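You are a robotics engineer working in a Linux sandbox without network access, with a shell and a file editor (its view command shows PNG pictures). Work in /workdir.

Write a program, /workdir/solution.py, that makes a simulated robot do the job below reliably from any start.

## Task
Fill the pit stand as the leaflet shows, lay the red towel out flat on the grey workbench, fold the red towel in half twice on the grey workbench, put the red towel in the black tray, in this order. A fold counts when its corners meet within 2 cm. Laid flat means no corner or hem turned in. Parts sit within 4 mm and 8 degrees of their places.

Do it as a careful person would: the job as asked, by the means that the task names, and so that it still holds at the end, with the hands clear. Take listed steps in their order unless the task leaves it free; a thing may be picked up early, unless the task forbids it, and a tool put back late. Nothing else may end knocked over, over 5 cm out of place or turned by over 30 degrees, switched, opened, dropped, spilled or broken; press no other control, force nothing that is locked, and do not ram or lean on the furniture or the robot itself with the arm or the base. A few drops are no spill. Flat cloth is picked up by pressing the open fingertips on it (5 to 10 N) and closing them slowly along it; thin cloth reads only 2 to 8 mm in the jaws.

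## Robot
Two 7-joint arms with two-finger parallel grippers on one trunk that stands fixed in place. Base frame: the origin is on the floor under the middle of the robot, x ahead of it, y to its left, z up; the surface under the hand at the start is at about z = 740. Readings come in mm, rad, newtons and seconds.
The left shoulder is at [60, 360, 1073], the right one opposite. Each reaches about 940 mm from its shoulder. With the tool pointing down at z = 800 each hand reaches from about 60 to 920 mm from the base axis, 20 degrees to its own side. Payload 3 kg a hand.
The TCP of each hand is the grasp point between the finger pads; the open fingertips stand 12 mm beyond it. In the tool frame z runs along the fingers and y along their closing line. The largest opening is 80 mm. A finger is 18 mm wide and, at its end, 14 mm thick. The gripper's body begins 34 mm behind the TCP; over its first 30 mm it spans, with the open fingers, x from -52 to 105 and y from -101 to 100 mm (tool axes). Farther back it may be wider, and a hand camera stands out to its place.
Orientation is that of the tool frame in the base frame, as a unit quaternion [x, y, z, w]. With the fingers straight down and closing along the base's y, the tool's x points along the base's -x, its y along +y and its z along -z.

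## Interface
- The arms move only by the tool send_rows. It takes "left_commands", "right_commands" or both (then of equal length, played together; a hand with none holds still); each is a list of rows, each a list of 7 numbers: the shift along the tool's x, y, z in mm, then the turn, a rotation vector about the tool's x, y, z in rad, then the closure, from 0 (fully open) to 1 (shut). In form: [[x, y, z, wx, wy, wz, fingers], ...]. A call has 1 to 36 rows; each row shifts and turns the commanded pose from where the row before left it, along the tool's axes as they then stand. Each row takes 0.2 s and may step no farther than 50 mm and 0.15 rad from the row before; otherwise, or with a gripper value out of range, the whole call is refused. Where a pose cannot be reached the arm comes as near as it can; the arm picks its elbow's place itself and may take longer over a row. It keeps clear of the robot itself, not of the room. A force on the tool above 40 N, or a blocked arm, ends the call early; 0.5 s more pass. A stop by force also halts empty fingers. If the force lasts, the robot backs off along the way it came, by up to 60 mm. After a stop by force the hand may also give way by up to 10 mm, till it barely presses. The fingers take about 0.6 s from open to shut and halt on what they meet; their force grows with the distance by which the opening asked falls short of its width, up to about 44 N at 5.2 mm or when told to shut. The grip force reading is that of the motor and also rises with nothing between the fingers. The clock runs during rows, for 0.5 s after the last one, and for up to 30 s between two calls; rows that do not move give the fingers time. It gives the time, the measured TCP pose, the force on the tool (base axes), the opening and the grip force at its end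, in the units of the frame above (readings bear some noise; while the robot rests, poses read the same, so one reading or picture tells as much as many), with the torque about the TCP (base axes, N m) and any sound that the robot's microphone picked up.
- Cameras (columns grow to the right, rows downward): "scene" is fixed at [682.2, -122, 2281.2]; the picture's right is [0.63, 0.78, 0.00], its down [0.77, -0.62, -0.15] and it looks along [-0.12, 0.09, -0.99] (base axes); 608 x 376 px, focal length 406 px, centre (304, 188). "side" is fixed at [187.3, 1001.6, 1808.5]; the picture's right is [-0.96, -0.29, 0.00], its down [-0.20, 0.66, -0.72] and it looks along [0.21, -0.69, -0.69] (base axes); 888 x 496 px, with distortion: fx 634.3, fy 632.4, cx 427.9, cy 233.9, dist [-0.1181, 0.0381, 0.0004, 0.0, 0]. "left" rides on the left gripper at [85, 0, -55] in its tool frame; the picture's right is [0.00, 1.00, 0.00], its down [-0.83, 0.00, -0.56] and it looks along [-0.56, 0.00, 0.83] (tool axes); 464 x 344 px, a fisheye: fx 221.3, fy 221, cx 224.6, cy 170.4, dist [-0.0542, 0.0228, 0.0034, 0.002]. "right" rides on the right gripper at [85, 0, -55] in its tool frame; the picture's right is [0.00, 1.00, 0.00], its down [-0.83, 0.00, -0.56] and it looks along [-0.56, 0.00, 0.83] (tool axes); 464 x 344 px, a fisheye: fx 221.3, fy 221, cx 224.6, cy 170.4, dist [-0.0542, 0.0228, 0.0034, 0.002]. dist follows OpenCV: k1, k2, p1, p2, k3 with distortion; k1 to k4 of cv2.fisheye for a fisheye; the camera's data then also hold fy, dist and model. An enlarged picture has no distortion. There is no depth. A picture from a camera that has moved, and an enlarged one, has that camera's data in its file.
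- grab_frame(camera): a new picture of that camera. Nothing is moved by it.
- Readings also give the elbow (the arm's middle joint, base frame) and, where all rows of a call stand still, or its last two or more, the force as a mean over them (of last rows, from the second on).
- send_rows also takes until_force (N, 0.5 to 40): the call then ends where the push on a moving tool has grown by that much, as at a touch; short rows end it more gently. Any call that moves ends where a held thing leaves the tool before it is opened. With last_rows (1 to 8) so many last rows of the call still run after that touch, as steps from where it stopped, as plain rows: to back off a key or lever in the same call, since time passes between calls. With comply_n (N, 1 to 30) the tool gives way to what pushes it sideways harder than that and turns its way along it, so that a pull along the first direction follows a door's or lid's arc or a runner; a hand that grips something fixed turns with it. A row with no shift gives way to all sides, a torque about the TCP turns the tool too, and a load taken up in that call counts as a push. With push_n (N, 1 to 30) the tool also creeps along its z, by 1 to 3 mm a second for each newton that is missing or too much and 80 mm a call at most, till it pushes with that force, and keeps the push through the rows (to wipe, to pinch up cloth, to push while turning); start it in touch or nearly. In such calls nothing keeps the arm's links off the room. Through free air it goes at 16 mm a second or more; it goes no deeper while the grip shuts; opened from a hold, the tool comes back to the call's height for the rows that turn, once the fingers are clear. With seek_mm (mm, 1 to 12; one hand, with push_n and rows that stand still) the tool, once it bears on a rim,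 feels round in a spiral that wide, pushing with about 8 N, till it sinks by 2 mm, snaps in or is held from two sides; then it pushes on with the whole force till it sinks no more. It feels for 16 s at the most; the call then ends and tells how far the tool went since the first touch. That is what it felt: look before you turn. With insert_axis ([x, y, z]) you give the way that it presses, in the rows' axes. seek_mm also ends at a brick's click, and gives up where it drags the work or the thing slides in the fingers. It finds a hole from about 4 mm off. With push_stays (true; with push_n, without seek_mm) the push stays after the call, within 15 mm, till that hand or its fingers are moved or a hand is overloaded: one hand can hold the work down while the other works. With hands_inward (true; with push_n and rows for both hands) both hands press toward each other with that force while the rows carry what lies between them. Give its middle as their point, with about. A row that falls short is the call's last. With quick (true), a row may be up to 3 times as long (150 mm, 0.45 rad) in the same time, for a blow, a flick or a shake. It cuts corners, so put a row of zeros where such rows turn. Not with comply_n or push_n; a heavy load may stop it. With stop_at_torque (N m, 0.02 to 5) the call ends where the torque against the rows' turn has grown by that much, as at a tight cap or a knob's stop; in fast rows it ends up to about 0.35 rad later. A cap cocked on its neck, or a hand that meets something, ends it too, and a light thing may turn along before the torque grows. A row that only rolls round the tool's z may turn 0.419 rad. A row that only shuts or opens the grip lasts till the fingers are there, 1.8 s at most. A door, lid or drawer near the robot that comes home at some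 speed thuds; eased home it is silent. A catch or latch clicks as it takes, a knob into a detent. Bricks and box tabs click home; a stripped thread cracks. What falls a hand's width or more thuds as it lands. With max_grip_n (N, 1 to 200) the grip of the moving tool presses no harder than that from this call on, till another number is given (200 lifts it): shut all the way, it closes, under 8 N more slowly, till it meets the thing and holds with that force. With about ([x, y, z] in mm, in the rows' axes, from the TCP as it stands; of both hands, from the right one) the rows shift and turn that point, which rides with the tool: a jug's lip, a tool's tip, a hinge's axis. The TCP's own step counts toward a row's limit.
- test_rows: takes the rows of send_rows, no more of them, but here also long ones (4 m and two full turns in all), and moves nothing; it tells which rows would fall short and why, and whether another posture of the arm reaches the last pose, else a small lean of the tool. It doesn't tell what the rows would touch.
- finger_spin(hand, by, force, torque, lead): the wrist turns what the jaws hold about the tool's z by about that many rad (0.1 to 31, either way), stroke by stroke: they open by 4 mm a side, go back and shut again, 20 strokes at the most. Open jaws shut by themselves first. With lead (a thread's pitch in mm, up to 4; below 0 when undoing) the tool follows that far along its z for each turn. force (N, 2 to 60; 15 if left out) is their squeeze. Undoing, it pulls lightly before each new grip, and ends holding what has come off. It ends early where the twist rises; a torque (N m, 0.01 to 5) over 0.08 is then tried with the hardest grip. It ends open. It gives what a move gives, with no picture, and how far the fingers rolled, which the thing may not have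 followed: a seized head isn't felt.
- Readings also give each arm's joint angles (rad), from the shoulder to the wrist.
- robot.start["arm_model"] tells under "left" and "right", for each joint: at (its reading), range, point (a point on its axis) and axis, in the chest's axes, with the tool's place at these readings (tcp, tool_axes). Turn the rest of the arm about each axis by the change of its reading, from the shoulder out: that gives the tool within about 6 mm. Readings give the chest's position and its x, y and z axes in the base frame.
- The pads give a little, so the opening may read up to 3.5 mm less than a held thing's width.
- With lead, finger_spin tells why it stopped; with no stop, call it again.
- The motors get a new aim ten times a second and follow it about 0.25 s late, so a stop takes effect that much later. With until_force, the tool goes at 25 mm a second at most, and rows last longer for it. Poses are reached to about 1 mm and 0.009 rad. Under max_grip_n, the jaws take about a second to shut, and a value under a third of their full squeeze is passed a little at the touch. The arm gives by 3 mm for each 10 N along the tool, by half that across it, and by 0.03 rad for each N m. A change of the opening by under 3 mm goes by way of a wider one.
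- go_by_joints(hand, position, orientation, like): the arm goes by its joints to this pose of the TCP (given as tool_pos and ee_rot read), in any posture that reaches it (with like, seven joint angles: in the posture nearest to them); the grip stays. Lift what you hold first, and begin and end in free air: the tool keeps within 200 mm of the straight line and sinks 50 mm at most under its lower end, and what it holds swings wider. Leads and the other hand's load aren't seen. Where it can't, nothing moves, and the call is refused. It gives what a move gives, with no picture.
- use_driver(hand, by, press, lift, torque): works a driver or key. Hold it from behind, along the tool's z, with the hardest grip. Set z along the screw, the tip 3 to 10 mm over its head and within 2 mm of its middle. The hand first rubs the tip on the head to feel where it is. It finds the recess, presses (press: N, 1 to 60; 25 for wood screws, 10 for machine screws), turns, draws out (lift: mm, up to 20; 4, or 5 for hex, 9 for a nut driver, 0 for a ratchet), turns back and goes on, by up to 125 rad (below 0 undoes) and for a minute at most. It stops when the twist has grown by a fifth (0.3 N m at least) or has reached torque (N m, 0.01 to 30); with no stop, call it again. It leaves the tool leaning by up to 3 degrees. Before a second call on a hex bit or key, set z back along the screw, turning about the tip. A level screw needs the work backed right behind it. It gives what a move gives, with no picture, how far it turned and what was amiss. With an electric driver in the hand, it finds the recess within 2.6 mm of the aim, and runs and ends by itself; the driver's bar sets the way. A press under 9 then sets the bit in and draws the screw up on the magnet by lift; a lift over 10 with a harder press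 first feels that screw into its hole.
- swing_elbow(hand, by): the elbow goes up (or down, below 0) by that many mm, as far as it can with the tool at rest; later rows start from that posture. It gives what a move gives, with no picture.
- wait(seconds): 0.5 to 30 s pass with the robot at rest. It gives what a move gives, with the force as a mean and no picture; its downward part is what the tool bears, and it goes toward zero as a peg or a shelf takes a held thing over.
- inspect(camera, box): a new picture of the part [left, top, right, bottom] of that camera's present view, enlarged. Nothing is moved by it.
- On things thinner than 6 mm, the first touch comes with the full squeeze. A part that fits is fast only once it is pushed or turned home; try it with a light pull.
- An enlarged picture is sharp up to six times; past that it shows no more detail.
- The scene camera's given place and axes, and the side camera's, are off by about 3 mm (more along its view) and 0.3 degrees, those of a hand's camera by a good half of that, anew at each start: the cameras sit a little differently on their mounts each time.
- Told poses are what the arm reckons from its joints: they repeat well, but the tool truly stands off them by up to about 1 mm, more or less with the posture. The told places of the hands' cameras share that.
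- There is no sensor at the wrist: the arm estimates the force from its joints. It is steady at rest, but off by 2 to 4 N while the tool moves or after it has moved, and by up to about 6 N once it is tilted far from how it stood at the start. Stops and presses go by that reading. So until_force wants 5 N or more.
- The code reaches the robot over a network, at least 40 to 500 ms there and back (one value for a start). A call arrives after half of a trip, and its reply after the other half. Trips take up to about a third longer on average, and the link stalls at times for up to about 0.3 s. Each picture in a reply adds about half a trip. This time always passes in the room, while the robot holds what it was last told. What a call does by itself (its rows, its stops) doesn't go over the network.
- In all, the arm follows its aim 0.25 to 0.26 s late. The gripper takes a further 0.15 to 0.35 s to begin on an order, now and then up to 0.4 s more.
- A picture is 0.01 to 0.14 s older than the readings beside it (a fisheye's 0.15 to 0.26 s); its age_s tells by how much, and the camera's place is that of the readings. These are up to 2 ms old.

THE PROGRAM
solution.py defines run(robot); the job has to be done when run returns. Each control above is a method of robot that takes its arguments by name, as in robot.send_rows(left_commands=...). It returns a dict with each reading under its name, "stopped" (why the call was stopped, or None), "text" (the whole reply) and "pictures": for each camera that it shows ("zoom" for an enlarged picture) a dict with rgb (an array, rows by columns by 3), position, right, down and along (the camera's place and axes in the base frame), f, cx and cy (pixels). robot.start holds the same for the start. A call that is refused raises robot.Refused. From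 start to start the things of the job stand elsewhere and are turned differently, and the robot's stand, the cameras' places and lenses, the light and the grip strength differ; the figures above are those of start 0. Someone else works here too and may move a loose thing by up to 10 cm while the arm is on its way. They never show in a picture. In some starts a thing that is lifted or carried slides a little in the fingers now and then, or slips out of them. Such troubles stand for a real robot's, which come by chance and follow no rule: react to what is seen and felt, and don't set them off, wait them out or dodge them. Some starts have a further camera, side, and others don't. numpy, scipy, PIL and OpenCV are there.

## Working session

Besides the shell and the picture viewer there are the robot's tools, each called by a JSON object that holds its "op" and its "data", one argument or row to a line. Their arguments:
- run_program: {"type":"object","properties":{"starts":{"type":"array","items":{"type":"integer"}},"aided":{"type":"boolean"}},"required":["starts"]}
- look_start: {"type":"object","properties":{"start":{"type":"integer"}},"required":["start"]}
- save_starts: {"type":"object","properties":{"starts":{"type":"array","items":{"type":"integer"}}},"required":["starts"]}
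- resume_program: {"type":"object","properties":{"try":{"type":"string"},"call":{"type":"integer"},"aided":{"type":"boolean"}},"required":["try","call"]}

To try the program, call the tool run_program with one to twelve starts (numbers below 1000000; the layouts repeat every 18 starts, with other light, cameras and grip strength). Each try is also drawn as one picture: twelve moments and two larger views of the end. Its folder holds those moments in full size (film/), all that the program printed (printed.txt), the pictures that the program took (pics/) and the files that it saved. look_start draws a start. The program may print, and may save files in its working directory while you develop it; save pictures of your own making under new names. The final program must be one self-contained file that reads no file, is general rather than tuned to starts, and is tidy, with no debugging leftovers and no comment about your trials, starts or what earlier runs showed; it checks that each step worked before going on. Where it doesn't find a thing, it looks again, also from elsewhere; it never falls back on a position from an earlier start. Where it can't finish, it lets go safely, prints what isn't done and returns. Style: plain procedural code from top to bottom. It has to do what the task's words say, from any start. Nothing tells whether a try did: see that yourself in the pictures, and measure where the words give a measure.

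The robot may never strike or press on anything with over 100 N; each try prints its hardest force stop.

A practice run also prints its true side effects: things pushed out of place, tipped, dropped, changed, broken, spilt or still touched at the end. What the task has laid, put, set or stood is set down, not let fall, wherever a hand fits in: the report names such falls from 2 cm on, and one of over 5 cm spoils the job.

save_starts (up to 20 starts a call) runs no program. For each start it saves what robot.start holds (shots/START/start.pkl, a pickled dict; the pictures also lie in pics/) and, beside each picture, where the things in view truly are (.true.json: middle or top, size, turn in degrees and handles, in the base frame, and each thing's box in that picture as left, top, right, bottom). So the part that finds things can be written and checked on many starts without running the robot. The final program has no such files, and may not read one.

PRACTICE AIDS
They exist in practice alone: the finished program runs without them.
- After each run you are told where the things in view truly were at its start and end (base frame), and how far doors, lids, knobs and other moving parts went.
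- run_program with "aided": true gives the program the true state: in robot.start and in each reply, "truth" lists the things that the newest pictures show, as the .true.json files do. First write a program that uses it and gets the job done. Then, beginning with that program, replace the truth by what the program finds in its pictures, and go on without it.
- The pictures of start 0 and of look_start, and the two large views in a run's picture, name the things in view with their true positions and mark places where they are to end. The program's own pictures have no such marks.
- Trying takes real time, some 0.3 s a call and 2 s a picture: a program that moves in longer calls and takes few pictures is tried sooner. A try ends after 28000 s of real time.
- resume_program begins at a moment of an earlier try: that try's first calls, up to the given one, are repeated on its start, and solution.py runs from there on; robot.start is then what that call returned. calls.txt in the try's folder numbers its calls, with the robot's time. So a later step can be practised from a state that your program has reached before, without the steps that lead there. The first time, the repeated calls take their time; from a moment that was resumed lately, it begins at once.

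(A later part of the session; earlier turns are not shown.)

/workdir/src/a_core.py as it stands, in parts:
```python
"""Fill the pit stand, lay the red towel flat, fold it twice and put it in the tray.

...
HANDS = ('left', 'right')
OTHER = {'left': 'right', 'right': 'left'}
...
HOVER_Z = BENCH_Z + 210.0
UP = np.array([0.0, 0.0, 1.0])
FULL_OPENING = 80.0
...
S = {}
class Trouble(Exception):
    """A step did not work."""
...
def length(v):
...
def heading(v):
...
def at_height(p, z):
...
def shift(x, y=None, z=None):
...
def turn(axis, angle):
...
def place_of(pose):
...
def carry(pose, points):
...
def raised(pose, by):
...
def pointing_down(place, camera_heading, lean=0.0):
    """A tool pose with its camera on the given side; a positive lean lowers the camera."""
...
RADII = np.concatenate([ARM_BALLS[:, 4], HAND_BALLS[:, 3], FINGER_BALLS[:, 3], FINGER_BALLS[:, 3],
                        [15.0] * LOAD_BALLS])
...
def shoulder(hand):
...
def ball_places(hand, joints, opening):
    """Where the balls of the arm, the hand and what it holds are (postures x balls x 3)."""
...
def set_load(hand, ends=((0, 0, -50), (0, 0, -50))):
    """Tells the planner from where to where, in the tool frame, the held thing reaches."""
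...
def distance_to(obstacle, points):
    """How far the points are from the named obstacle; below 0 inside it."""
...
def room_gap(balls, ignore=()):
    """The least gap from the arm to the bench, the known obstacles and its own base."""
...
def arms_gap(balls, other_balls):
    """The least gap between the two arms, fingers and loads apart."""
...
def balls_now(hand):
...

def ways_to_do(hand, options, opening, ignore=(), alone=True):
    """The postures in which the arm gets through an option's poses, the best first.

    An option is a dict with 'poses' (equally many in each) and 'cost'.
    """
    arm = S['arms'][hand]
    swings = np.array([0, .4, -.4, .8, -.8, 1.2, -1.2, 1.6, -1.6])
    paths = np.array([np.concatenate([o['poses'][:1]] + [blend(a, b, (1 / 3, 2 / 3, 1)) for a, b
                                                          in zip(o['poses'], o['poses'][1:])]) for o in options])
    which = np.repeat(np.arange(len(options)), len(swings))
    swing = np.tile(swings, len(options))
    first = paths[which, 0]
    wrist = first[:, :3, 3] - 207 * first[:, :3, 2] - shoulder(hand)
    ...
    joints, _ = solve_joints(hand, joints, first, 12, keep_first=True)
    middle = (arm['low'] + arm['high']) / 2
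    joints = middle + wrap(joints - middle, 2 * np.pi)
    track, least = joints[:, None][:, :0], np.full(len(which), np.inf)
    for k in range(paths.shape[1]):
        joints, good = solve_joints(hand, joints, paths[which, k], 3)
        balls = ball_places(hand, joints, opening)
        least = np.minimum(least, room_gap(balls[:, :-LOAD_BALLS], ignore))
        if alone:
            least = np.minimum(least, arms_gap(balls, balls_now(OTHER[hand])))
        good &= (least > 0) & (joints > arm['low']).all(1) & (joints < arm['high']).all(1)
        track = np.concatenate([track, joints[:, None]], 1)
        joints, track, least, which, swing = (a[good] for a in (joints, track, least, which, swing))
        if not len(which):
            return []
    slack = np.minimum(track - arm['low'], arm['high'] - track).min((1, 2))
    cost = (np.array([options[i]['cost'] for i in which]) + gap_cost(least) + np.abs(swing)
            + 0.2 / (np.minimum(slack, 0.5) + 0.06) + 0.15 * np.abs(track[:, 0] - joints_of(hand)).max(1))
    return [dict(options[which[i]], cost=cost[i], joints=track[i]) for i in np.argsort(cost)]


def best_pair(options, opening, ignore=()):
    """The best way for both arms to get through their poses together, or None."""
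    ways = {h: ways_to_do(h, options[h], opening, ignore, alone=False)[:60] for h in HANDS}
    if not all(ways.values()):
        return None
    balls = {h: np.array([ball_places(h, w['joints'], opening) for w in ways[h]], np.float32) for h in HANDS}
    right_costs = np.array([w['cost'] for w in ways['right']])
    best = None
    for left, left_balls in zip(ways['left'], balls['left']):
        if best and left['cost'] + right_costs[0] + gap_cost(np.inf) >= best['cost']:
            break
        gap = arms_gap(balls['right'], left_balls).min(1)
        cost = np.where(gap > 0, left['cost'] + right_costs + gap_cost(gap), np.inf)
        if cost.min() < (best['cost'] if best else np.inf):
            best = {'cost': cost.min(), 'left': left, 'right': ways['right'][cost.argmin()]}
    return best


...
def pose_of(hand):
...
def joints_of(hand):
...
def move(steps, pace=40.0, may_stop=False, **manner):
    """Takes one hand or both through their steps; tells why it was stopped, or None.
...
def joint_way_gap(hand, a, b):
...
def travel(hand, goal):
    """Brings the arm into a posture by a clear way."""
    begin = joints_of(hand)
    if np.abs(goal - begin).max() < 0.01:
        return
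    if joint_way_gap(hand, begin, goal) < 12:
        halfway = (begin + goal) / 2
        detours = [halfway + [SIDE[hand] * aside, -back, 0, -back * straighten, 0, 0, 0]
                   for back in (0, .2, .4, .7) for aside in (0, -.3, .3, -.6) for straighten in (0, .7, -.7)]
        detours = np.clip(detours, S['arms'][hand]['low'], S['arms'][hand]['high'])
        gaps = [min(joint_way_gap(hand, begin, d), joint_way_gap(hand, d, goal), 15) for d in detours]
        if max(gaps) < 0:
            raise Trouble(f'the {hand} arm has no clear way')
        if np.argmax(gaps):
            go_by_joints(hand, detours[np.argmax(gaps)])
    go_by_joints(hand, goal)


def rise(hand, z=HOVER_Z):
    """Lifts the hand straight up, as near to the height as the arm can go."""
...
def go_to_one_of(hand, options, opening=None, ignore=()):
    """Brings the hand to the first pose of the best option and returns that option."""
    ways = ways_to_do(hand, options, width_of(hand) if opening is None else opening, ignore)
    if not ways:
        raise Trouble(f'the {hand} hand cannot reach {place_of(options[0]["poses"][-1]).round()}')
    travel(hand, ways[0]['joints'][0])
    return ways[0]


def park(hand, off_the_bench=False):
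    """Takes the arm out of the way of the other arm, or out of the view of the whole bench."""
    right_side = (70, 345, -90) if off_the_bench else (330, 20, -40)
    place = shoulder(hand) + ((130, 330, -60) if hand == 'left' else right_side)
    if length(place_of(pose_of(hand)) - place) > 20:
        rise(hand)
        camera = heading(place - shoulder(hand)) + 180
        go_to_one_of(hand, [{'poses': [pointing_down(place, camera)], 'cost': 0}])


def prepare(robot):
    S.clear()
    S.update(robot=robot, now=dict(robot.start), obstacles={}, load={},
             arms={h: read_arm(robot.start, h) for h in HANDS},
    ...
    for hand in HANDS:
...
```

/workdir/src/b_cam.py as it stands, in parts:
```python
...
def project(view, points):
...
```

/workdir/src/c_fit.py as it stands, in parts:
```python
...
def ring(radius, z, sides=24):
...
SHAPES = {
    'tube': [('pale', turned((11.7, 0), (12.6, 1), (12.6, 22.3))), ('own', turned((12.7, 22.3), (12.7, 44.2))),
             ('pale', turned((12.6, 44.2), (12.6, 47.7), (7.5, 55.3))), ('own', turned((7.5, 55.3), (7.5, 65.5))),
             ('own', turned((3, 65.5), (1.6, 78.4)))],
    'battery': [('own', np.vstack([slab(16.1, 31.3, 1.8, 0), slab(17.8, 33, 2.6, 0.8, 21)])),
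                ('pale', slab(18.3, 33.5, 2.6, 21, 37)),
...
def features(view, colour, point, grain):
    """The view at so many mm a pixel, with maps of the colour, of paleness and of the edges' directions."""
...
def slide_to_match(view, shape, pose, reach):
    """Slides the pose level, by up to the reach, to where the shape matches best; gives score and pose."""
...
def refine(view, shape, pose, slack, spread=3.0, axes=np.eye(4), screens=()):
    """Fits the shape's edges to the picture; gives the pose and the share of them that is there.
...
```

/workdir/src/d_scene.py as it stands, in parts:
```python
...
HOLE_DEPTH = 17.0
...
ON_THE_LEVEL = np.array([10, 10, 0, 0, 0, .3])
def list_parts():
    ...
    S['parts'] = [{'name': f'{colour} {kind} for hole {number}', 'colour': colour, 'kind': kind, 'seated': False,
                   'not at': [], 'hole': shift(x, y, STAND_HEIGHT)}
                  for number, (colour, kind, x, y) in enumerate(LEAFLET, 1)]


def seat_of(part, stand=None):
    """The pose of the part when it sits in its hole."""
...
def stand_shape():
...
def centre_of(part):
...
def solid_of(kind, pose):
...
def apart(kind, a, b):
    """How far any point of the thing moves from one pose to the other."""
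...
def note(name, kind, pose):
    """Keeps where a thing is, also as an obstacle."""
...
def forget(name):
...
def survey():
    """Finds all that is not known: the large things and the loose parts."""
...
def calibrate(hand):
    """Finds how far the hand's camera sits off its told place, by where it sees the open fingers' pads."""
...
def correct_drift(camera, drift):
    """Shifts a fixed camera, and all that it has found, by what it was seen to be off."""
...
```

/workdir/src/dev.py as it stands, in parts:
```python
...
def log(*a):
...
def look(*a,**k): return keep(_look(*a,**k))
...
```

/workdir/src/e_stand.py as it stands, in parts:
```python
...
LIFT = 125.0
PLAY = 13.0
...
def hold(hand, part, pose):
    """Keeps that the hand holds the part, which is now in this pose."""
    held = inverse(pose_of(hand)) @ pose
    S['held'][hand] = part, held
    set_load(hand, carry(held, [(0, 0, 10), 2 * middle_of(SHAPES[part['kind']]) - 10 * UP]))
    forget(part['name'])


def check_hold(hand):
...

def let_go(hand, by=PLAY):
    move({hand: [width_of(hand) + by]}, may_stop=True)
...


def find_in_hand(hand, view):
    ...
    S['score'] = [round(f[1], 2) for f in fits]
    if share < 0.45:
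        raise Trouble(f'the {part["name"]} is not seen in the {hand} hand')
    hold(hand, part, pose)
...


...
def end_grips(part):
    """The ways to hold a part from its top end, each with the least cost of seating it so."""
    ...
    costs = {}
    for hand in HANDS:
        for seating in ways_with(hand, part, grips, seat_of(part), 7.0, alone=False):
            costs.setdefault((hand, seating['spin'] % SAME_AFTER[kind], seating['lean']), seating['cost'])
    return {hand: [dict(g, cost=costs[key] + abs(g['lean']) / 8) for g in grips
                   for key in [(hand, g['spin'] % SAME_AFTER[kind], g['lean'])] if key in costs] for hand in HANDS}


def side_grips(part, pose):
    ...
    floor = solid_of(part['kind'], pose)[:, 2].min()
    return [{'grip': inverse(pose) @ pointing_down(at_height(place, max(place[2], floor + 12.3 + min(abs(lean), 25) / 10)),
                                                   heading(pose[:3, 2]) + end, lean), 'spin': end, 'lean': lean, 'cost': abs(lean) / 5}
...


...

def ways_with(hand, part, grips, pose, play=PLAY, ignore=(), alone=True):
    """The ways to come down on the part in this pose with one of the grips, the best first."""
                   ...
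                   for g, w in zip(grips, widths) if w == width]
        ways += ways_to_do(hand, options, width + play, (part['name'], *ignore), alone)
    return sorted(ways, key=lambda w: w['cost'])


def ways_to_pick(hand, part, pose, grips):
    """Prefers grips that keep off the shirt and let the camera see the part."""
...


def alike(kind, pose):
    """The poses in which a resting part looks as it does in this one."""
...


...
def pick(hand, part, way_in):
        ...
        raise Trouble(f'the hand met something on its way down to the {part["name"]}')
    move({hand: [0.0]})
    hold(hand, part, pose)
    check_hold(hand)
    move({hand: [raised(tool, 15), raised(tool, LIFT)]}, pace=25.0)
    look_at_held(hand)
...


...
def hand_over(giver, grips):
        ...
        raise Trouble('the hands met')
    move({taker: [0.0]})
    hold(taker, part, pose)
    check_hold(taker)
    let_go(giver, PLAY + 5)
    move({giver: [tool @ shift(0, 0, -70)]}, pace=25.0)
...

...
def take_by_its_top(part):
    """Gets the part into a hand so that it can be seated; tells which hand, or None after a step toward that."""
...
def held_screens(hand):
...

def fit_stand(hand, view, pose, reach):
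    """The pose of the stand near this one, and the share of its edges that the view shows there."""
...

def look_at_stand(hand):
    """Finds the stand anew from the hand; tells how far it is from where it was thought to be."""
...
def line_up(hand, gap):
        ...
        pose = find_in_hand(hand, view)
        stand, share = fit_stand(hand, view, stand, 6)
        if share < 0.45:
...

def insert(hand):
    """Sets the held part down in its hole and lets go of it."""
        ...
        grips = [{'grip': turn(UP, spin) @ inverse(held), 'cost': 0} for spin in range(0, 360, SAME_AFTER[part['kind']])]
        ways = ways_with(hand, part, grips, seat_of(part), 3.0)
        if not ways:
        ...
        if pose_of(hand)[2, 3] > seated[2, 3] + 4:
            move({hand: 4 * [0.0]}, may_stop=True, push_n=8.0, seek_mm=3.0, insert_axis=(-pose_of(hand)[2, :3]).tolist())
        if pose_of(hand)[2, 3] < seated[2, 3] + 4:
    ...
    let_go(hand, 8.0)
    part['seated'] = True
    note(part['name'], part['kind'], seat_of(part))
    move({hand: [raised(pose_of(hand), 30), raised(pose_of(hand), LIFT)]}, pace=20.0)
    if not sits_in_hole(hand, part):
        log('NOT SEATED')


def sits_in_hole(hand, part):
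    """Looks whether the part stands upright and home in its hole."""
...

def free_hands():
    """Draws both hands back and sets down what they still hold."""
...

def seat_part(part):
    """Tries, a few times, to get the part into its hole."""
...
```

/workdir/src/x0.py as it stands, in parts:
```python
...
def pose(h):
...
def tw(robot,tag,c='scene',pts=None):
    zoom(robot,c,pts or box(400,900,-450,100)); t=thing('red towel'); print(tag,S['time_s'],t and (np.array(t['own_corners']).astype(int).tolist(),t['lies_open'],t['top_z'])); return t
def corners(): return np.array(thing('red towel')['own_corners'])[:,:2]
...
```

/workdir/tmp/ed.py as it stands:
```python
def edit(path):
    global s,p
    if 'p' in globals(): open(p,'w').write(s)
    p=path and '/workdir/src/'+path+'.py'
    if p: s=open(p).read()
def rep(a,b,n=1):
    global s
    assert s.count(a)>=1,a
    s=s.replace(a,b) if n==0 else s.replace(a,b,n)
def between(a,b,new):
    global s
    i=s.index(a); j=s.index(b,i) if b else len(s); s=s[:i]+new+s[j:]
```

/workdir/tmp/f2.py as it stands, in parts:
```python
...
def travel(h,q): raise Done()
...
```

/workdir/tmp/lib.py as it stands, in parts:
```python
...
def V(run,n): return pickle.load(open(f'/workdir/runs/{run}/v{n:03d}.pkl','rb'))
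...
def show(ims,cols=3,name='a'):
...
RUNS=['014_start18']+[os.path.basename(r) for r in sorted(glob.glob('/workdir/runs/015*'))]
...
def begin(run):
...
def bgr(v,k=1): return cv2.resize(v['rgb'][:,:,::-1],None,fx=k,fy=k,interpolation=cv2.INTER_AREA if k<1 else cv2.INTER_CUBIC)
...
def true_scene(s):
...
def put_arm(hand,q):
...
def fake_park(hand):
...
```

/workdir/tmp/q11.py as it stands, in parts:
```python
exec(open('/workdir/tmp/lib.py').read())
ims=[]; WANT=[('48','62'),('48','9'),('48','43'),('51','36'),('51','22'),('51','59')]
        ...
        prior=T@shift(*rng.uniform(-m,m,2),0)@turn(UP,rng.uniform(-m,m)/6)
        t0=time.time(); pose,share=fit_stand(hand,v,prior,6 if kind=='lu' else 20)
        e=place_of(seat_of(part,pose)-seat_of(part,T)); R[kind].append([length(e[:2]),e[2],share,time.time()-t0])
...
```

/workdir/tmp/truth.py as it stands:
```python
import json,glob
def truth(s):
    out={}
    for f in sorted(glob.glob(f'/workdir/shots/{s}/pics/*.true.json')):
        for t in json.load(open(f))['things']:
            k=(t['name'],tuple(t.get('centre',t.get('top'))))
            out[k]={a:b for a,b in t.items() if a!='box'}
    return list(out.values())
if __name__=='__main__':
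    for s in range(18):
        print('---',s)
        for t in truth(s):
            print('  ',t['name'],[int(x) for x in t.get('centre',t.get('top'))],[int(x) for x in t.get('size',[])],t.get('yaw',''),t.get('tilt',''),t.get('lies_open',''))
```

View /workdir/tmp/a.png

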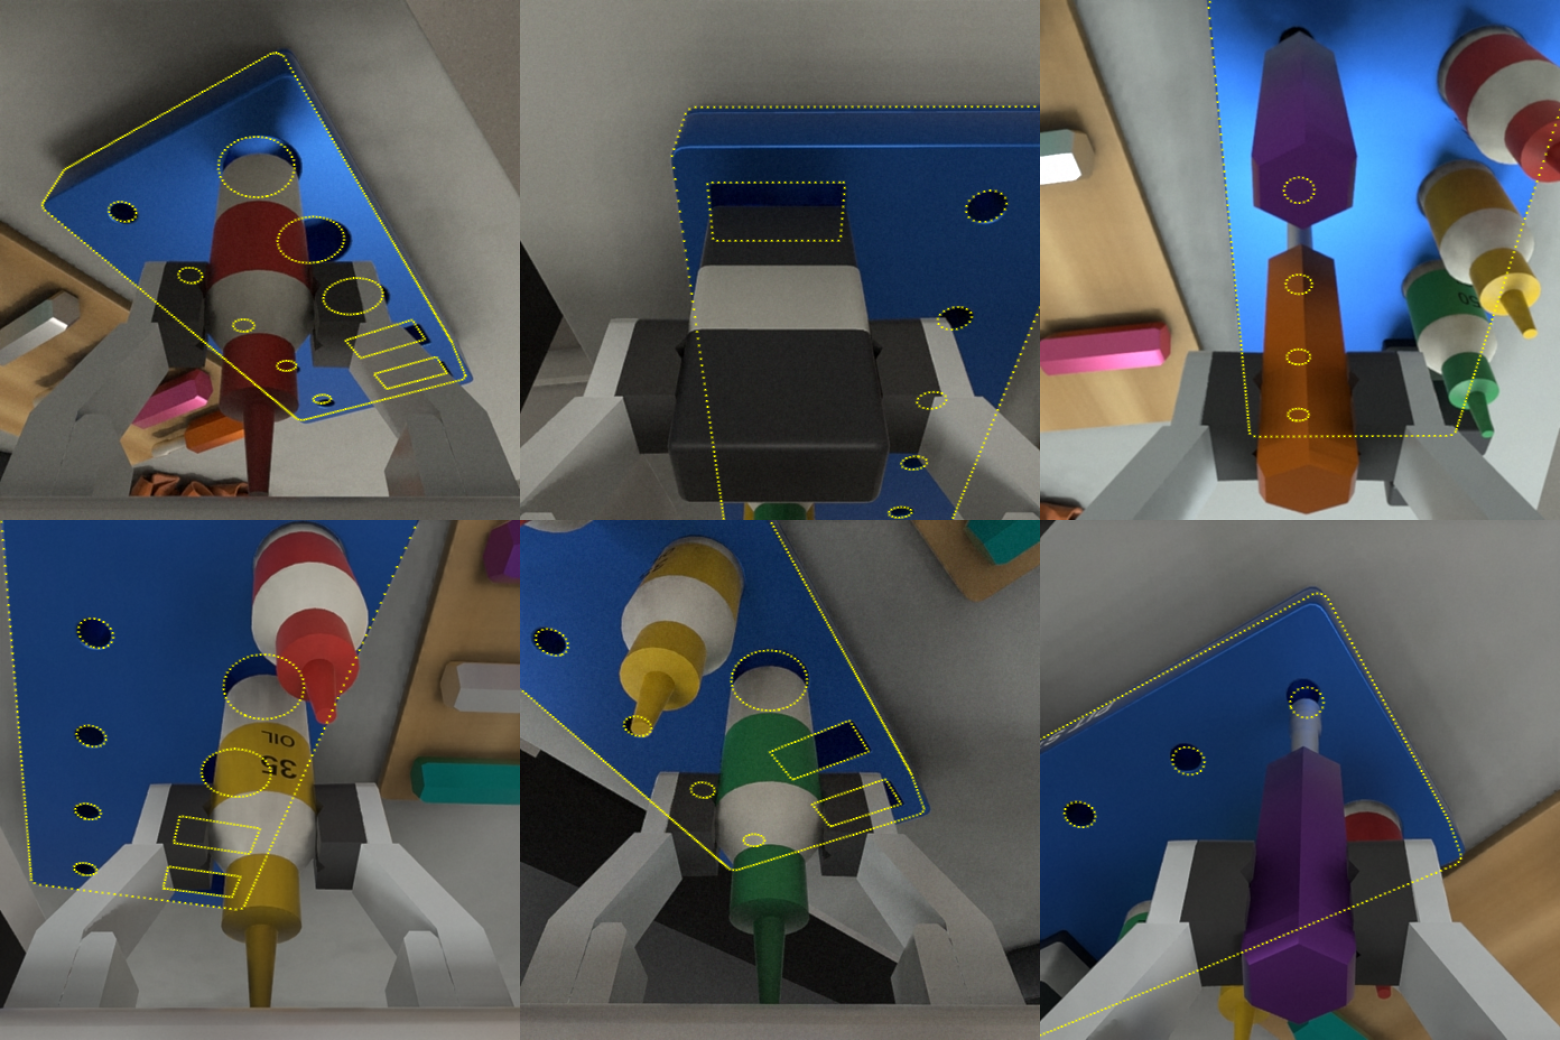

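```bash
cd /workdir && cat > tmp/e1.py <<'EOF'
exec(open('/workdir/tmp/ed.py').read())
edit('e_stand')
between('def fit_stand(','def look_at_stand(','''def fit_stand(hand, view, pose, reach=0):
    """The pose of the stand near this one, and the share of its edges that the view shows there."""
    def fit(start, slack, spread):
        seated = [solid_of(p['kind'], seat_of(p, start)) for p in S['parts'] if p['seated']]
        return refine(view, stand_shape(), start, slack, spread, screens=held_screens(hand) + seated)

    def best(fits):
        return max(fits, key=lambda entry: entry[1] - 0.005 * apart('stand', entry[0], pose))

    rough = pose
    if reach:
        maps = features(view, 'blue', place_of(pose), 1.4)
        _, slid = max((slide_to_match(maps, stand_shape(), pose @ turn(UP, spin), reach) for spin in (-3, -1.5, 0, 1.5, 3)),
                      key=lambda entry: entry[0])
        rough, _ = best(fit(start, ON_THE_LEVEL, 2.5) for start in (pose, slid))
    return best(fit(rough @ shift(x, y, 0), np.array([3, 3, 1, 0, 0, .03]), 1.0)
                for x, y in itertools.product((0, -2.2, 2.2), repeat=2))


''')
rep("stand, share = fit_stand(hand, view, stand, 6)","stand, share = fit_stand(hand, view, stand)")
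edit(None)
EOF
python3 tmp/e1.py; sed -i "s/6 if kind=='lu' else 20/0 if kind=='lu' else 20/; s/m=(3 if/m=(2 if/" tmp/q10.py tmp/q11.py
export OMP_NUM_THREADS=1; python3 tmp/q10.py 018_start36 018_start48 > tmp/o1 & python3 tmp/q10.py 018_start51 018_start45; wait; cat tmp/o1; tmp/lg 018_start45 290 400 'view|find' | cut -c1-250 | tail -30;
```

```text
018_start51 22 lu 1 [0.68 0.03 0.2 ] 0.56
018_start51 23 lu 1 [0.56 0.67 0.38] 0.51
018_start51 35 wide 2 [ 0.39 -2.58 -1.05] 0.92
018_start51 36 lu 2 [-0.95 -3.25 -2.17] 0.62
018_start51 37 lu 2 [-0.84 -2.29 -2.75] 0.65
018_start51 50 lu 4 [0.41 0.75 2.01] 0.72
018_start51 51 lu 4 [ 0.01 -0.91  1.58] 0.71
018_start51 wide 9 [ 1.18 -0.19  0.87  0.76] [ 0.4  -1.05  0.77  0.54] [2.61 0.58 0.93 0.92]
018_start51 lu 13 [ 1.37 -0.4   0.75  0.42] [ 0.19 -3.24  0.51  0.31] [3.39 2.06 0.96 0.52]
018_start45 48 lu 1 [ 0.36  0.28 -0.54] 0.56
018_start45 wide 11 [ 0.9  -0.39  0.86  0.79] [ 0.17 -1.04  0.75  0.55] [1.42 0.01 0.94 1.  ]
018_start45 lu 10 [ 1.08 -0.05  0.77  0.42] [ 0.46 -0.54  0.56  0.37] [1.76 1.35 0.9  0.49]
018_start36 15 lu 1 [ 1.39  0.29 -0.05] 0.58
018_start36 16 lu 1 [ 0.88  0.87 -0.16] 0.56
018_start36 22 lu 2 [-1.08 -0.81 -2.06] 0.61
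018_start36 23 lu 2 [ 0.39 -1.01 -1.68] 0.69
018_start36 24 lu 2 [-0.63 -0.79 -1.9 ] 0.65
018_start36 53 wide 6 [-2.42 -1.57 -0.02] 0.93
018_start36 54 lu 6 [-2.05 -1.46 -1.26] 0.87
018_start36 wide 11 [ 1.58 -0.24  0.9   0.76] [ 0.31 -1.2   0.75  0.54] [2.89 0.85 0.94 1.  ]
018_start36 lu 18 [ 1.63 -0.4   0.81  0.43] [ 1.01 -2.79  0.56  0.3 ] [2.52 1.9  0.97 0.56]
018_start48 9 lu 0 [ 3.39 -0.12 -2.24] 0.79
018_start48 18 lu 1 [ 0.72 -1.58 -0.04] 0.53
018_start48 24 lu 2 [ 0.4  -0.65  0.73] 0.68
018_start48 43 lu 4 [2.52 1.32 1.64] 0.75
018_start48 44 lu 4 [2.44 1.64 1.15] 0.74
018_start48 90 lu 9 [2.36 0.94 0.12] 0.95
018_start48 91 lu 9 [2.79 0.96 0.71] 0.94
018_start48 92 lu 9 [2.6  1.02 0.73] 0.95
018_start48 wide 11 [1.48 0.25 0.9  0.7 ] [ 0.51 -1.36  0.84  0.48] [2.45 1.22 0.95 0.96]
018_start48 lu 18 [2.21 0.55 0.85 0.36] [ 0.77 -2.24  0.53  0.29] [3.39 2.03 0.95 0.54]
 308.1 #165 held left [0.88, 0.88, 0.88, 0.88, 0.88] w 23.8 [ 0.7 -0.7 46.6] [ -0.1 0.5 -57.3] err 0.1 0.4 0.4 / -0
 315.7 #169 held left [0.92, 0.92, 0.92, 0.92, 0.93] w 23.2 [ 2.3 0.7 49.9] [ -2.2 0.1 -57.3] err -0.1 1.1 1.2 / 0
 319.3 #172 line_up [0.48, 0.2, -4.29] ang 0.2 share 0.84 [0.89, 0.88, 0.89, 0.89, 0.89] stand [355.4 290.9 739.9] held [ 2.6 0.5 49.7] [ -2.3 0.2 -57.3] err -0.7 0.5 0.7 / 0
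 321.9 #173 >> send_rows stopped in row 6 (left hand): touch
 321.9 #173 inserted 14.487783165671885 [ 0. -1.1 -0.5] 23.2
 329.1 #174 >> send_rows the left tool went since the first touch: [-1.3, -1.1, 0.2]
 329.1 #174 >> send_rows stopped in row 4 (left hand): it sank and bears again, or is held from two sides
 332.8 #177 sits 1.00
 332.8 #177 PART green tube 3
 332.8 #177 plan [((5.6), 'left', 'left', 210, 0, None)]
 353.1 #187 held left [0.85, 0.86, 0.86, 0.86, 0.86] w 23.8 [-0.7 -0.7 46.7] [ -0.2 0.4 -57.3] err -0.1 -0.5 1.1 / -0
 356.4 #189 held left [0.87, 0.87, 0.87, 0.87, 0.87] w 23.6 [ 0. -0.5 47.3] [ -0.5 0.4 -57.3] err -0.0 -0.3 1.4 / 0
 359.9 #192 line_up [0.07, -1.0, -4.8] ang 0.3 share 0.85 [0.91, 0.91, 0.91, 0.91, 0.91] stand [353.6 288.8 739.7] held [ 0.2 -0.2 47.1] [ -0.6 0.2 -57.3] err 0.2 -0.4 1.3 / -1
 361.8 #194 line_up [0.03, 0.89, 0.01] ang 0.2 share 0.84 [0.9, 0.9, 0.9, 0.9, 0.91] stand [353.9 288.9 739.7] held [-0.3 -0.2 47.2] [ -0.6 0.3 -57.3] err -0.3 -0.2 1.1 / 0
 365.1 #195 >> send_rows stopped in row 9 (left hand): touch
 365.1 #195 inserted -0.907026648000965 [-0.4 0.4 2.6] 23.6
 368.8 #198 sits 0.96
 368.8 #198 PART black battery 4
 368.8 #198 plan [((3.3), 'left', None, 'black battery 4', None, None)]
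 382.7 #206 held left [0.96, 0.96, 0.96, 0.96, 0.96] w 17.6 [-1.1 0.1 45.6] [ -0.1 0.1 -57.3] err -0.6 0.9 1.2 / 0
 391.6 #210 >> send_rows stopped in row 8 (left hand): touch
 394.8 #212 PART black battery 4
 394.8 #212 plan [((5.5), 'left', 'left', 0, -12, None), ((7.8), 'right', 'right', 180, 12, None)]
```

```bash
cd /workdir && cat > tmp/e1.py <<'EOF'
exec(open('/workdir/tmp/ed.py').read())
edit('e_stand')
rep("""    def fit(start, slack, spread):""","""    def fit(shape, start, slack, spread):""")
rep("refine(view, stand_shape(), start, slack","refine(view, shape, start, slack")
rep("best(fit(start, ON_THE_LEVEL, 2.5)","best(fit(stand_shape(), start, ON_THE_LEVEL, 2.5)")
rep("""    return best(fit(rough @ shift(x, y, 0), np.array([3, 3, 1, 0, 0, .03]), 1.0)""","""    mostly_holes = stand_shape() + 2 * stand_shape()[1:]
    return best(fit(mostly_holes, rough @ shift(x, y, 0), np.array([3, 3, .5, 0, 0, .02]), 1.0)""")
edit(None)
EOF
python3 tmp/e1.py; sed -i 's/520/400/g' tmp/q11.py
export OMP_NUM_THREADS=1; python3 tmp/q10.py 018_start36 018_start48 018_start51 | grep -v '^018_start.. [0-9]' > tmp/o1 & python3 tmp/q11.py 018_start48 018_start51; wait; cat tmp/o1; tmp/lg 018_start45 440 900 'view|find' | cut -c1-250 | tail -22;
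```

```text
018_start36 wide 11 [ 1.39 -0.14  0.91  1.04] [ 0.08 -0.61  0.79  0.59] [2.99 0.79 0.94 1.61]
018_start36 lu 18 [ 1.47 -0.09  0.79  0.63] [ 0.71 -1.32  0.53  0.37] [2.67 1.8  0.97 0.89]
018_start48 wide 11 [1.58 0.23 0.89 1.01] [ 0.61 -0.83  0.81  0.6 ] [2.74 1.14 0.94 1.59]
018_start48 lu 18 [2.08 0.56 0.83 0.54] [ 0.83 -0.47  0.47  0.32] [2.97 1.9  0.94 0.91]
018_start51 wide 9 [ 0.77 -0.2   0.86  1.09] [ 0.1  -0.83  0.74  0.59] [2.61 0.13 0.94 1.47]
018_start51 lu 13 [0.96 0.51 0.71 0.64] [ 0.16 -1.34  0.5   0.35] [2.56 1.98 0.96 0.87]
 445.4 #241 TROUBLE go_by_joints was refused: it found no way there; nothing moved
 445.4 #241 PART black battery 5
 445.4 #241 plan [((7.0), 'right', 'right', 180, 0, None)]
 445.4 #241 TROUBLE the right arm has no clear way
 445.4 #241 PART black battery 5
 445.4 #241 plan [((7.0), 'right', 'right', 180, 0, None)]
 445.4 #241 TROUBLE the right arm has no clear way
 445.4 #241 PART black battery 5
 445.4 #241 plan [((7.0), 'right', 'right', 180, 0, None)]
 445.4 #241 TROUBLE the right arm has no clear way
 445.4 #241 PART black battery 5
 445.4 #241 plan [((7.0), 'right', 'right', 180, 0, None)]
 445.4 #241 TROUBLE the right arm has no clear way
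 445.4 #241 Traceback (most recent call last):
```

View /workdir/tmp/a.png

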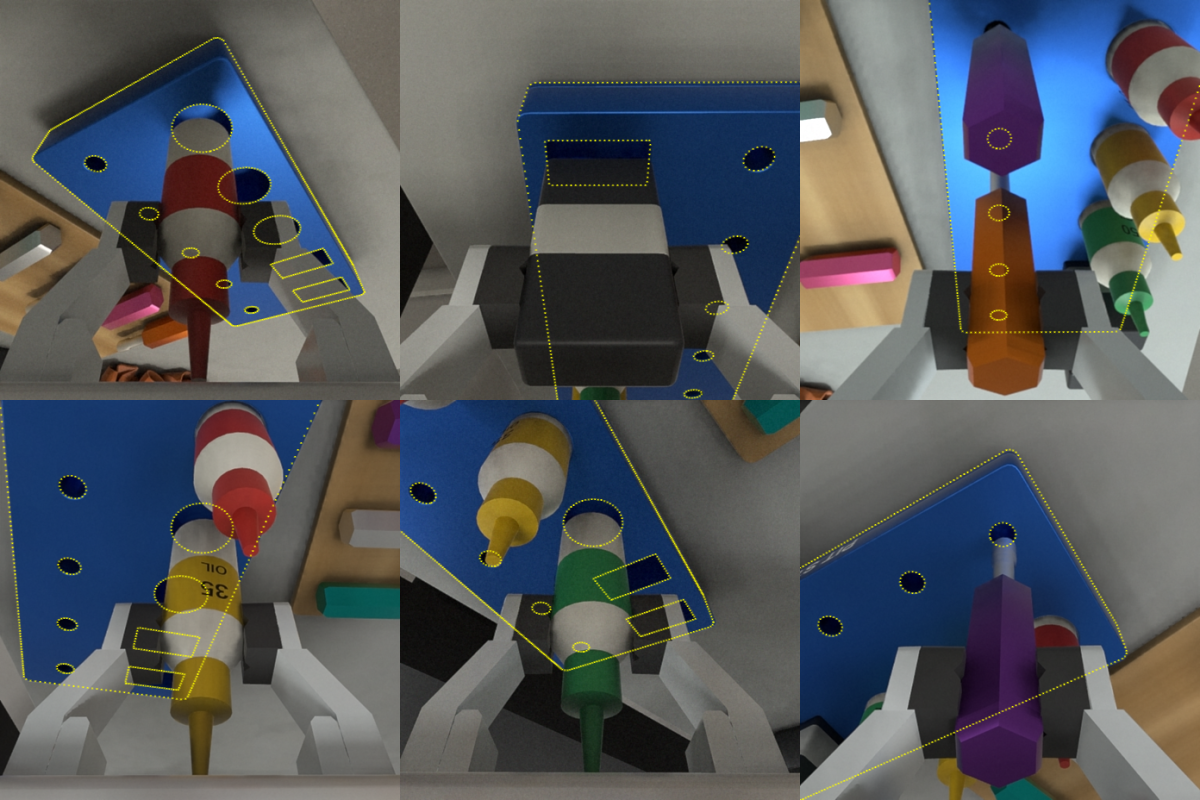

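```bash
cd /workdir && tail -8 runs/018_start45/calls.txt | cut -c1-330; tmp/lg 018_start45 425 446 'view|find' | cut -c1-200 | head -12; ls runs/018_start45 | grep -v '^v[0-9]'
```

```text
232 427.8 s inspect
233 429.5 s send_rows
234 433.1 s go_by_joints
235 434.7 s go_by_joints
236 437.1 s go_by_joints
237 441.8 s go_by_joints
238 444.0 s go_by_joints
239 445.4 s go_by_joints
 427.6 #232 sits 1.04
 427.6 #232 PART black battery 5
 427.6 #232 plan [((7.1), 'right', 'right', 180, 0, None)]
 437.1 #237 TROUBLE go_by_joints was refused: it found no way there; nothing moved
 437.1 #237 PART black battery 5
 437.1 #237 plan [((7.0), 'right', 'right', 180, 0, None)]
 445.4 #241 TROUBLE go_by_joints was refused: it found no way there; nothing moved
 445.4 #241 PART black battery 5
 445.4 #241 plan [((7.0), 'right', 'right', 180, 0, None)]
 445.4 #241 TROUBLE the right arm has no clear way
 445.4 #241 PART black battery 5
 445.4 #241 plan [((7.0), 'right', 'right', 180, 0, None)]
calls.txt
film
film.png
log.txt
pics
printed.txt
solution.py
start.pkl
```

```bash
cd /workdir && cat > tmp/q12.py <<'EOF'
exec(open('/workdir/tmp/lib.py').read())
true_scene(9)
for p in S['parts'][:4]: p['seated']=True
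S['poses']['black battery for hole 5']=S['poses']['black battery for hole 4']; note('black battery for hole 5','battery',S['poses']['black battery for hole 4'])
note('stand','stand',S['poses']['stand'])
fake_park('left'); fake_park('right')
part=S['parts'][4]; pose=S['poses'][part['name']]
w=ways_to_pick('right',part,pose,end_grips(part)['right'])[0]
print(w['cost'],w['spin'],w['lean'],w['joints'][0],joints_of('right'))
def call(c,hand,like,position,**k):
    b=ball_places(hand,np.linspace(joints_of(hand),like,8),60); ob=balls_now('left')
    d=length(b[-1][:,None]-ob[0][None])-RADII[:,None]-RADII
    print(np.array(like),np.array(position),arms_gap(b,ob),room_gap(b).min(),np.unravel_index(d.argmin(),d.shape)); put_arm(hand,like); return {'stopped':None}
travel('right',w['joints'][0])
EOF
python3 tmp/q12.py; ls runs/018_start45/film
```

```text
4.113529473797657 180 0 [ 1.27  0.7  -0.    1.45 -0.    0.98  0.9 ] [ 0.06 -0.65 -0.    2.78 -0.    1.01  0.  ]
[ 0.46 -0.2  -0.    2.34 -0.    1.    0.3 ] [ 483.81 -148.44 1054.73] [437.96 429.3  419.08 407.65 394.97 381.01 365.78 349.3 ] 70.81283745571062 (np.int64(16), np.int64(9))
[ 0.87  0.25 -0.    1.9  -0.    0.99  0.6 ] [ 457.52  106.86 1011.03] [349.3  331.64 312.87 293.15 272.64 251.61 230.37 209.35] 99.31186216786494 (np.int64(16), np.int64(9))
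[ 1.27  0.7  -0.    1.45 -0.    0.98  0.9 ] [275.   328.   909.95] [209.35 184.67 150.97 116.11  78.3   39.36   0.02 -38.64] 100.74629834304643 (np.int64(17), np.int64(4))
00_0s.png
01_47s.png
02_77s.png
03_95s.png
04_116s.png
05_138s.png
06_185s.png
07_218s.png
08_257s.png
09_305s.png
10_380s.png
11_446s.png
```

```bash
cd /workdir && cat > tmp/e1.py <<'EOF'
exec(open('/workdir/tmp/ed.py').read())
edit('a_core')
rep('''def ways_to_do(hand, options, opening, ignore=(), alone=True):
    """The postures in which the arm gets through an option's poses, the best first.

    An option is a dict with 'poses' (equally many in each) and 'cost'.
    """''','''def ways_to_do(hand, options, opening, ignore=(), other_arm=None):
    """The postures in which the arm gets through an option's poses, the best first.

    An option is a dict with 'poses' (equally many in each) and 'cost'. The other arm is given by its balls.
    After troubles, chance has a say, so that a way that has failed is not tried again and again.
    """''')
rep('''        if alone:
            least = np.minimum(least, arms_gap(balls, balls_now(OTHER[hand])))''','''        if other_arm is not None:
            least = np.minimum(least, arms_gap(balls, other_arm))''')
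rep('''np.abs(track[:, 0] - joints_of(hand)).max(1))''','''np.abs(track[:, 0] - joints_of(hand)).max(1)
            + 1.5 * S['troubles'] * S['chance'].random(len(options))[which])''')
rep("ways_to_do(h, options[h], opening, ignore, alone=False)","ways_to_do(h, options[h], opening, ignore)")
rep("if opening is None else opening, ignore)","if opening is None else opening, ignore, balls_now(OTHER[hand]))")
rep("        if max(gaps) < 0:","        if max(gaps) < min(joint_way_gap(hand, begin, begin) - 2, 0):")
between('def park(','def prepare(','''def parking(hand, off_the_bench=False):
    right_side = (70, 345, -90) if off_the_bench else (330, 20, -40)
    offset = (130, 330, -60) if hand == 'left' else right_side
    return {'poses': [pointing_down(shoulder(hand) + offset, heading(offset) + 180)], 'cost': 0}


def park(hand, off_the_bench=False):
    """Takes the arm out of the way of the other arm, or out of the view of the whole bench."""
    option = parking(hand, off_the_bench)
    if length(place_of(pose_of(hand) - option['poses'][0])) > 20:
        rise(hand)
        go_to_one_of(hand, [option])


''')
rep("obstacles={}, load={},","obstacles={}, load={}, parked={},\n             troubles=0, chance=np.random.default_rng(0),")
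rep("""    for hand in HANDS:
        set_load(hand)
""","""    for hand in HANDS:
        set_load(hand)
        joints = ways_to_do(hand, [parking(hand)], FULL_OPENING)[0]['joints']
        S['parked'][hand] = ball_places(hand, joints, FULL_OPENING)
""")
edit('e_stand')
rep("for seating in ways_with(hand, part, grips, seat_of(part), 7.0, alone=False):","for seating in ways_to_seat(hand, part, grips, 7.0):")
rep("play=PLAY, ignore=(), alone=True):","play=PLAY, ignore=()):")
rep("(part['name'], *ignore), alone)","(part['name'], *ignore), S['parked'][OTHER[hand]])")
between('def ways_to_pick(','def alike(','''def hindrance(hand, tool, point, ignore):
    """A cost for how nearly something stands between the point and the hand's camera."""
    sight = np.linspace(point, place_of(tool @ S['mount'][hand]), 20)[1:]
    return np.clip(20 - min(distance_to(name, sight).min() for name in S['obstacles'] if name not in ignore), 0, 30) / 6


def ways_to_pick(hand, part, pose, grips):
    """Prefers grips that keep off the shirt and let the camera see the part."""
    grips = [dict(g, cost=g['cost'] + hindrance(hand, raised(pose @ g['grip'], LIFT), centre_of(part), [part['name']]))
             for g in grips]
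    return (ways_with(hand, part, grips, pose)
            or [dict(w, cost=w['cost'] + 8, snug=True) for w in ways_with(hand, part, grips, pose, 6.0, ['shirt', 'towel'])])


def ways_to_seat(hand, part, grips, play):
    """Prefers grips that let the camera see the hole."""
    rim = raised(seat_of(part), HOLE_DEPTH)
    grips = [dict(g, cost=g['cost'] + hindrance(hand, rim @ g['grip'], place_of(rim), ['stand', part['name']]) ** 2 / 5)
             for g in grips]
    return ways_with(hand, part, grips, seat_of(part), play)


''')
rep("ways = ways_with(hand, part, grips, seat_of(part), 3.0)","ways = ways_to_seat(hand, part, grips, 3.0)")
rep("floor + 12.3","floor + 13")
rep('''def let_go(''','''def grip(hand, part, pose):
    """Shuts the fingers on the part, which is in this pose."""
    hold(hand, part, pose)
    if move({hand: [0.0]}, may_stop=True):
        move({hand: [0.0]})
    check_hold(hand)


def let_go(''')
rep('''    move({hand: [0.0]})
    hold(hand, part, pose)
    check_hold(hand)
''','''    grip(hand, part, pose)
''')
rep('''    move({taker: [0.0]})
    hold(taker, part, pose)
    check_hold(taker)
''','''    grip(taker, part, pose)
''')
rep("if share < 0.45:\n            raise Trouble('the stand is not seen under","if share < 0.35:\n            raise Trouble('the stand is not seen under")
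rep("seek_mm=3.0, insert_axis","seek_mm=3.0 + attempt / 2,\n                 insert_axis")
rep("""    part['seated'] = True
    note(part['name'], part['kind'], seat_of(part))
    move({hand: [raised(pose_of(hand), 30), raised(pose_of(hand), LIFT)]}, pace=20.0)
    if not sits_in_hole(hand, part):
        log('NOT SEATED')
""","""    note_seated(part)
    move({hand: [raised(pose_of(hand), 30), raised(pose_of(hand), LIFT)]}, pace=20.0, may_stop=True)
    check_seated(hand, part)
""")
rep('''def insert(hand):''','''def note_seated(part):
    part['seated'] = part['let go'] = True
    note(part['name'], part['kind'], seat_of(part))


def check_seated(hand, part):
    """Looks whether the part stands upright and home in its hole; if that is not seen, it has to be sought anew."""
    seat = seat_of(part)
    view = look(hand, np.vstack([solid_of(part['kind'], raised(seat, 10)), carry(seat, ring(60, HOLE_DEPTH))]))
    shown = [(paint, np.maximum(corners, (-99, -99, HOLE_DEPTH))) for paint, corners in SHAPES[part['kind']]]
    score, _ = slide_to_match(features(view, part['colour'], place_of(seat), 1.1), shown, seat, 7)
    log('sits %.2f' % score, part['name'])
    if score < (0.25 if part['colour'] == 'silver' else 0.4):
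        part['seated'], part['not at'] = False, [seat]
        forget(part['name'])


def insert(hand):''')
between('def sits_in_hole(','def free_hands(','')
between('def seat_part(',None,'''def persist(step, recover, *arguments):
    """Repeats a step till it tells that it is done; after a trouble it first recovers."""
    S['troubles'], last = 0, None
    for _ in range(16):
        try:
            if last:
                recover()
            last = None
            if step(*arguments):
                return
        except Trouble as trouble:
            log('TROUBLE', trouble)
            S['troubles'], last = S['troubles'] + 1, trouble
            if S['troubles'] > 7:
                break
    raise last or Trouble('it did not work in many tries')


def seat_part(part):
    """One step toward getting the part into its hole; tells whether it is there."""
    log('PART', part['name'])
    if part['name'] not in S['poses']:
        survey()
        if part['name'] not in S['poses'] and part['let go']:
            note_seated(part)
            return True
        part['not at'] = []
    if part['name'] not in S['poses']:
        raise Trouble(f'the {part["name"]} is not seen')
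    hand = take_by_its_top(part)
    if hand:
        insert(hand)
    return part['seated']


def look_down_on_stand():
    """Finds the stand from close by, and by that how far off the camera is that first saw it."""
    if 'stand' not in S['poses']:
        survey()
        return False
    park('right')
    over = at_height(place_of(S['poses']['stand']), HOVER_Z - 20)
    go_to_one_of('left', [{'poses': [pointing_down(over, camera, lean)], 'cost': abs(lean + 15) / 10}
                          for camera in range(0, 360, 45) for lean in (0, -15, -30)])
    before = place_of(S['poses']['stand'])
    calibrate('left')
    look_at_stand('left')
    correct_drift(S['seen by'].pop('stand', 'left'), place_of(S['poses']['stand']) - before)
    return True


def fill_stand():
    persist(look_down_on_stand, free_hands)
    for final in (False, True):
        for part in S['parts']:
            if not part['seated']:
                persist(seat_part, free_hands, part)
        if not final:
            persist(look_down_on_stand, free_hands)
            for part in S['parts']:
                check_seated('left', part)


''')
rep("""    S['held'][hand] = part, held
""","""    S['held'][hand], part['let go'] = (part, held), False
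""")
edit('d_scene')
rep("'not at': [], 'hole'","'let go': False, 'not at': [], 'hole'")
edit(None)
EOF
python3 tmp/e1.py; cat tmp/f2.py; OMP_NUM_THREADS=1 timeout 550 python3 tmp/f2.py 9 14 3 2>&1 | cut -c1-400 | tail -30
```

```text
exec(open('/workdir/tmp/lib.py').read())
def pick(hand,part,w):
    put_arm(hand,w['joints'][-1]); hold(hand,part,S['poses'][part['name']]); put_arm(hand,w['joints'][0]); return True
look_at_held=lambda h:None
class Done(Exception): pass
def travel(h,q): raise Done()
_bp=best_pair
def best_pair(*a):
    r=_bp(*a); S['ho'].append(r and round(r['cost'])); return r
def put_down(h,p):
    part,_=S['held'][h]; S['ho']=[p[:2].tolist(),round(free_room(p))]; note(part['name'],part['kind'],shift(p)@RESTS[part['kind']][0][0])
for s in map(int,sys.argv[1:]):
    true_scene(s); o='%2d'%s; t0=time.time()
    for p in S['parts']:
        fake_park('right'); fake_park('left'); S['ho']=[]
        try: take_by_its_top(p)
        except Done: pass
        except Trouble as e: o+=' !!'+str(e)
        c=min(S['plan'],key=lambda x:x[0]); o+=' |%.0f %s>%s'%(c[0],c[1][0],str(c[2])[0])+(' %s/%s'%c[3:5] if c[3] is not None else '')+(' S' if c[5] else '')
        if S['ho']: o+=' '+(str(min([x for x in S['ho'] if x] or [0])) if c[2] else str(S["ho"]))
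        p['seated']=True; note(p['name'],p['kind'],seat_of(p)); S['held'].clear(); set_load('left'); set_load('right')
        for h in HANDS: put_arm(h,S['robot'].start[h+'_joint angles'])
    print(o,'%.0fs'%(time.time()-t0),flush=True)
 9 |5 l>l 105/0 |6 l>l 75/0 |6 l>l 120/0 |11 r>r 180/0 |1 l>N black battery for hole 5/None [[515.0, 0.0], 153] |10 r>l 0/0 12 |10 l>r 180/0 7 |11 r>l 0/0 7 |9 l>r 180/-12 6 |8 r>l 0/-12 9 16s
14 |9 l>l 165/-34 |5 l>l 165/0 |6 l>l 330/0 |7 l>l 0/12 |5 l>l 0/0 |15 l>r 0/0 14 |13 l>r 180/-12 8 |11 r>l 0/0 13 |10 l>r 180/-12 7 |9 r>l 0/0 13 12s
 3 |6 l>l 285/-12 |7 l>l 135/12 |7 l>l 225/12 |9 l>l 180/-34 |6 r>r 0/0 |14 r>l 0/-25 9 |17 l>r 180/0 14 |11 r>l 180/0 11 |9 l>r 180/0 8 |8 l>r 180/0 6 14s
```

```bash
cd /workdir
cat > tmp/t1.py <<'EOF'
exec(open('/workdir/tmp/lib.py').read())
ims=[]
for r in RUNS:
    T=begin(r); v=V(r,9); t=[t for t in T if t['name']=='red towel'][0]
    c=project(v,t['centre']).astype(int); im=bgr(v)
    for k,p in enumerate(project(v,t['own_corners'])): cv2.putText(im,str(k),tuple(p.astype(int)),0,.5,(0,255,255),1); cv2.circle(im,tuple(p.astype(int)),2,(0,255,255),-1)
    ims.append(cv2.getRectSubPix(im,(380,340),(float(c[0]-10),float(c[1]-10))))
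show(ims,4)
EOF
python3 tmp/t1.py
```

```text
(no output)
```

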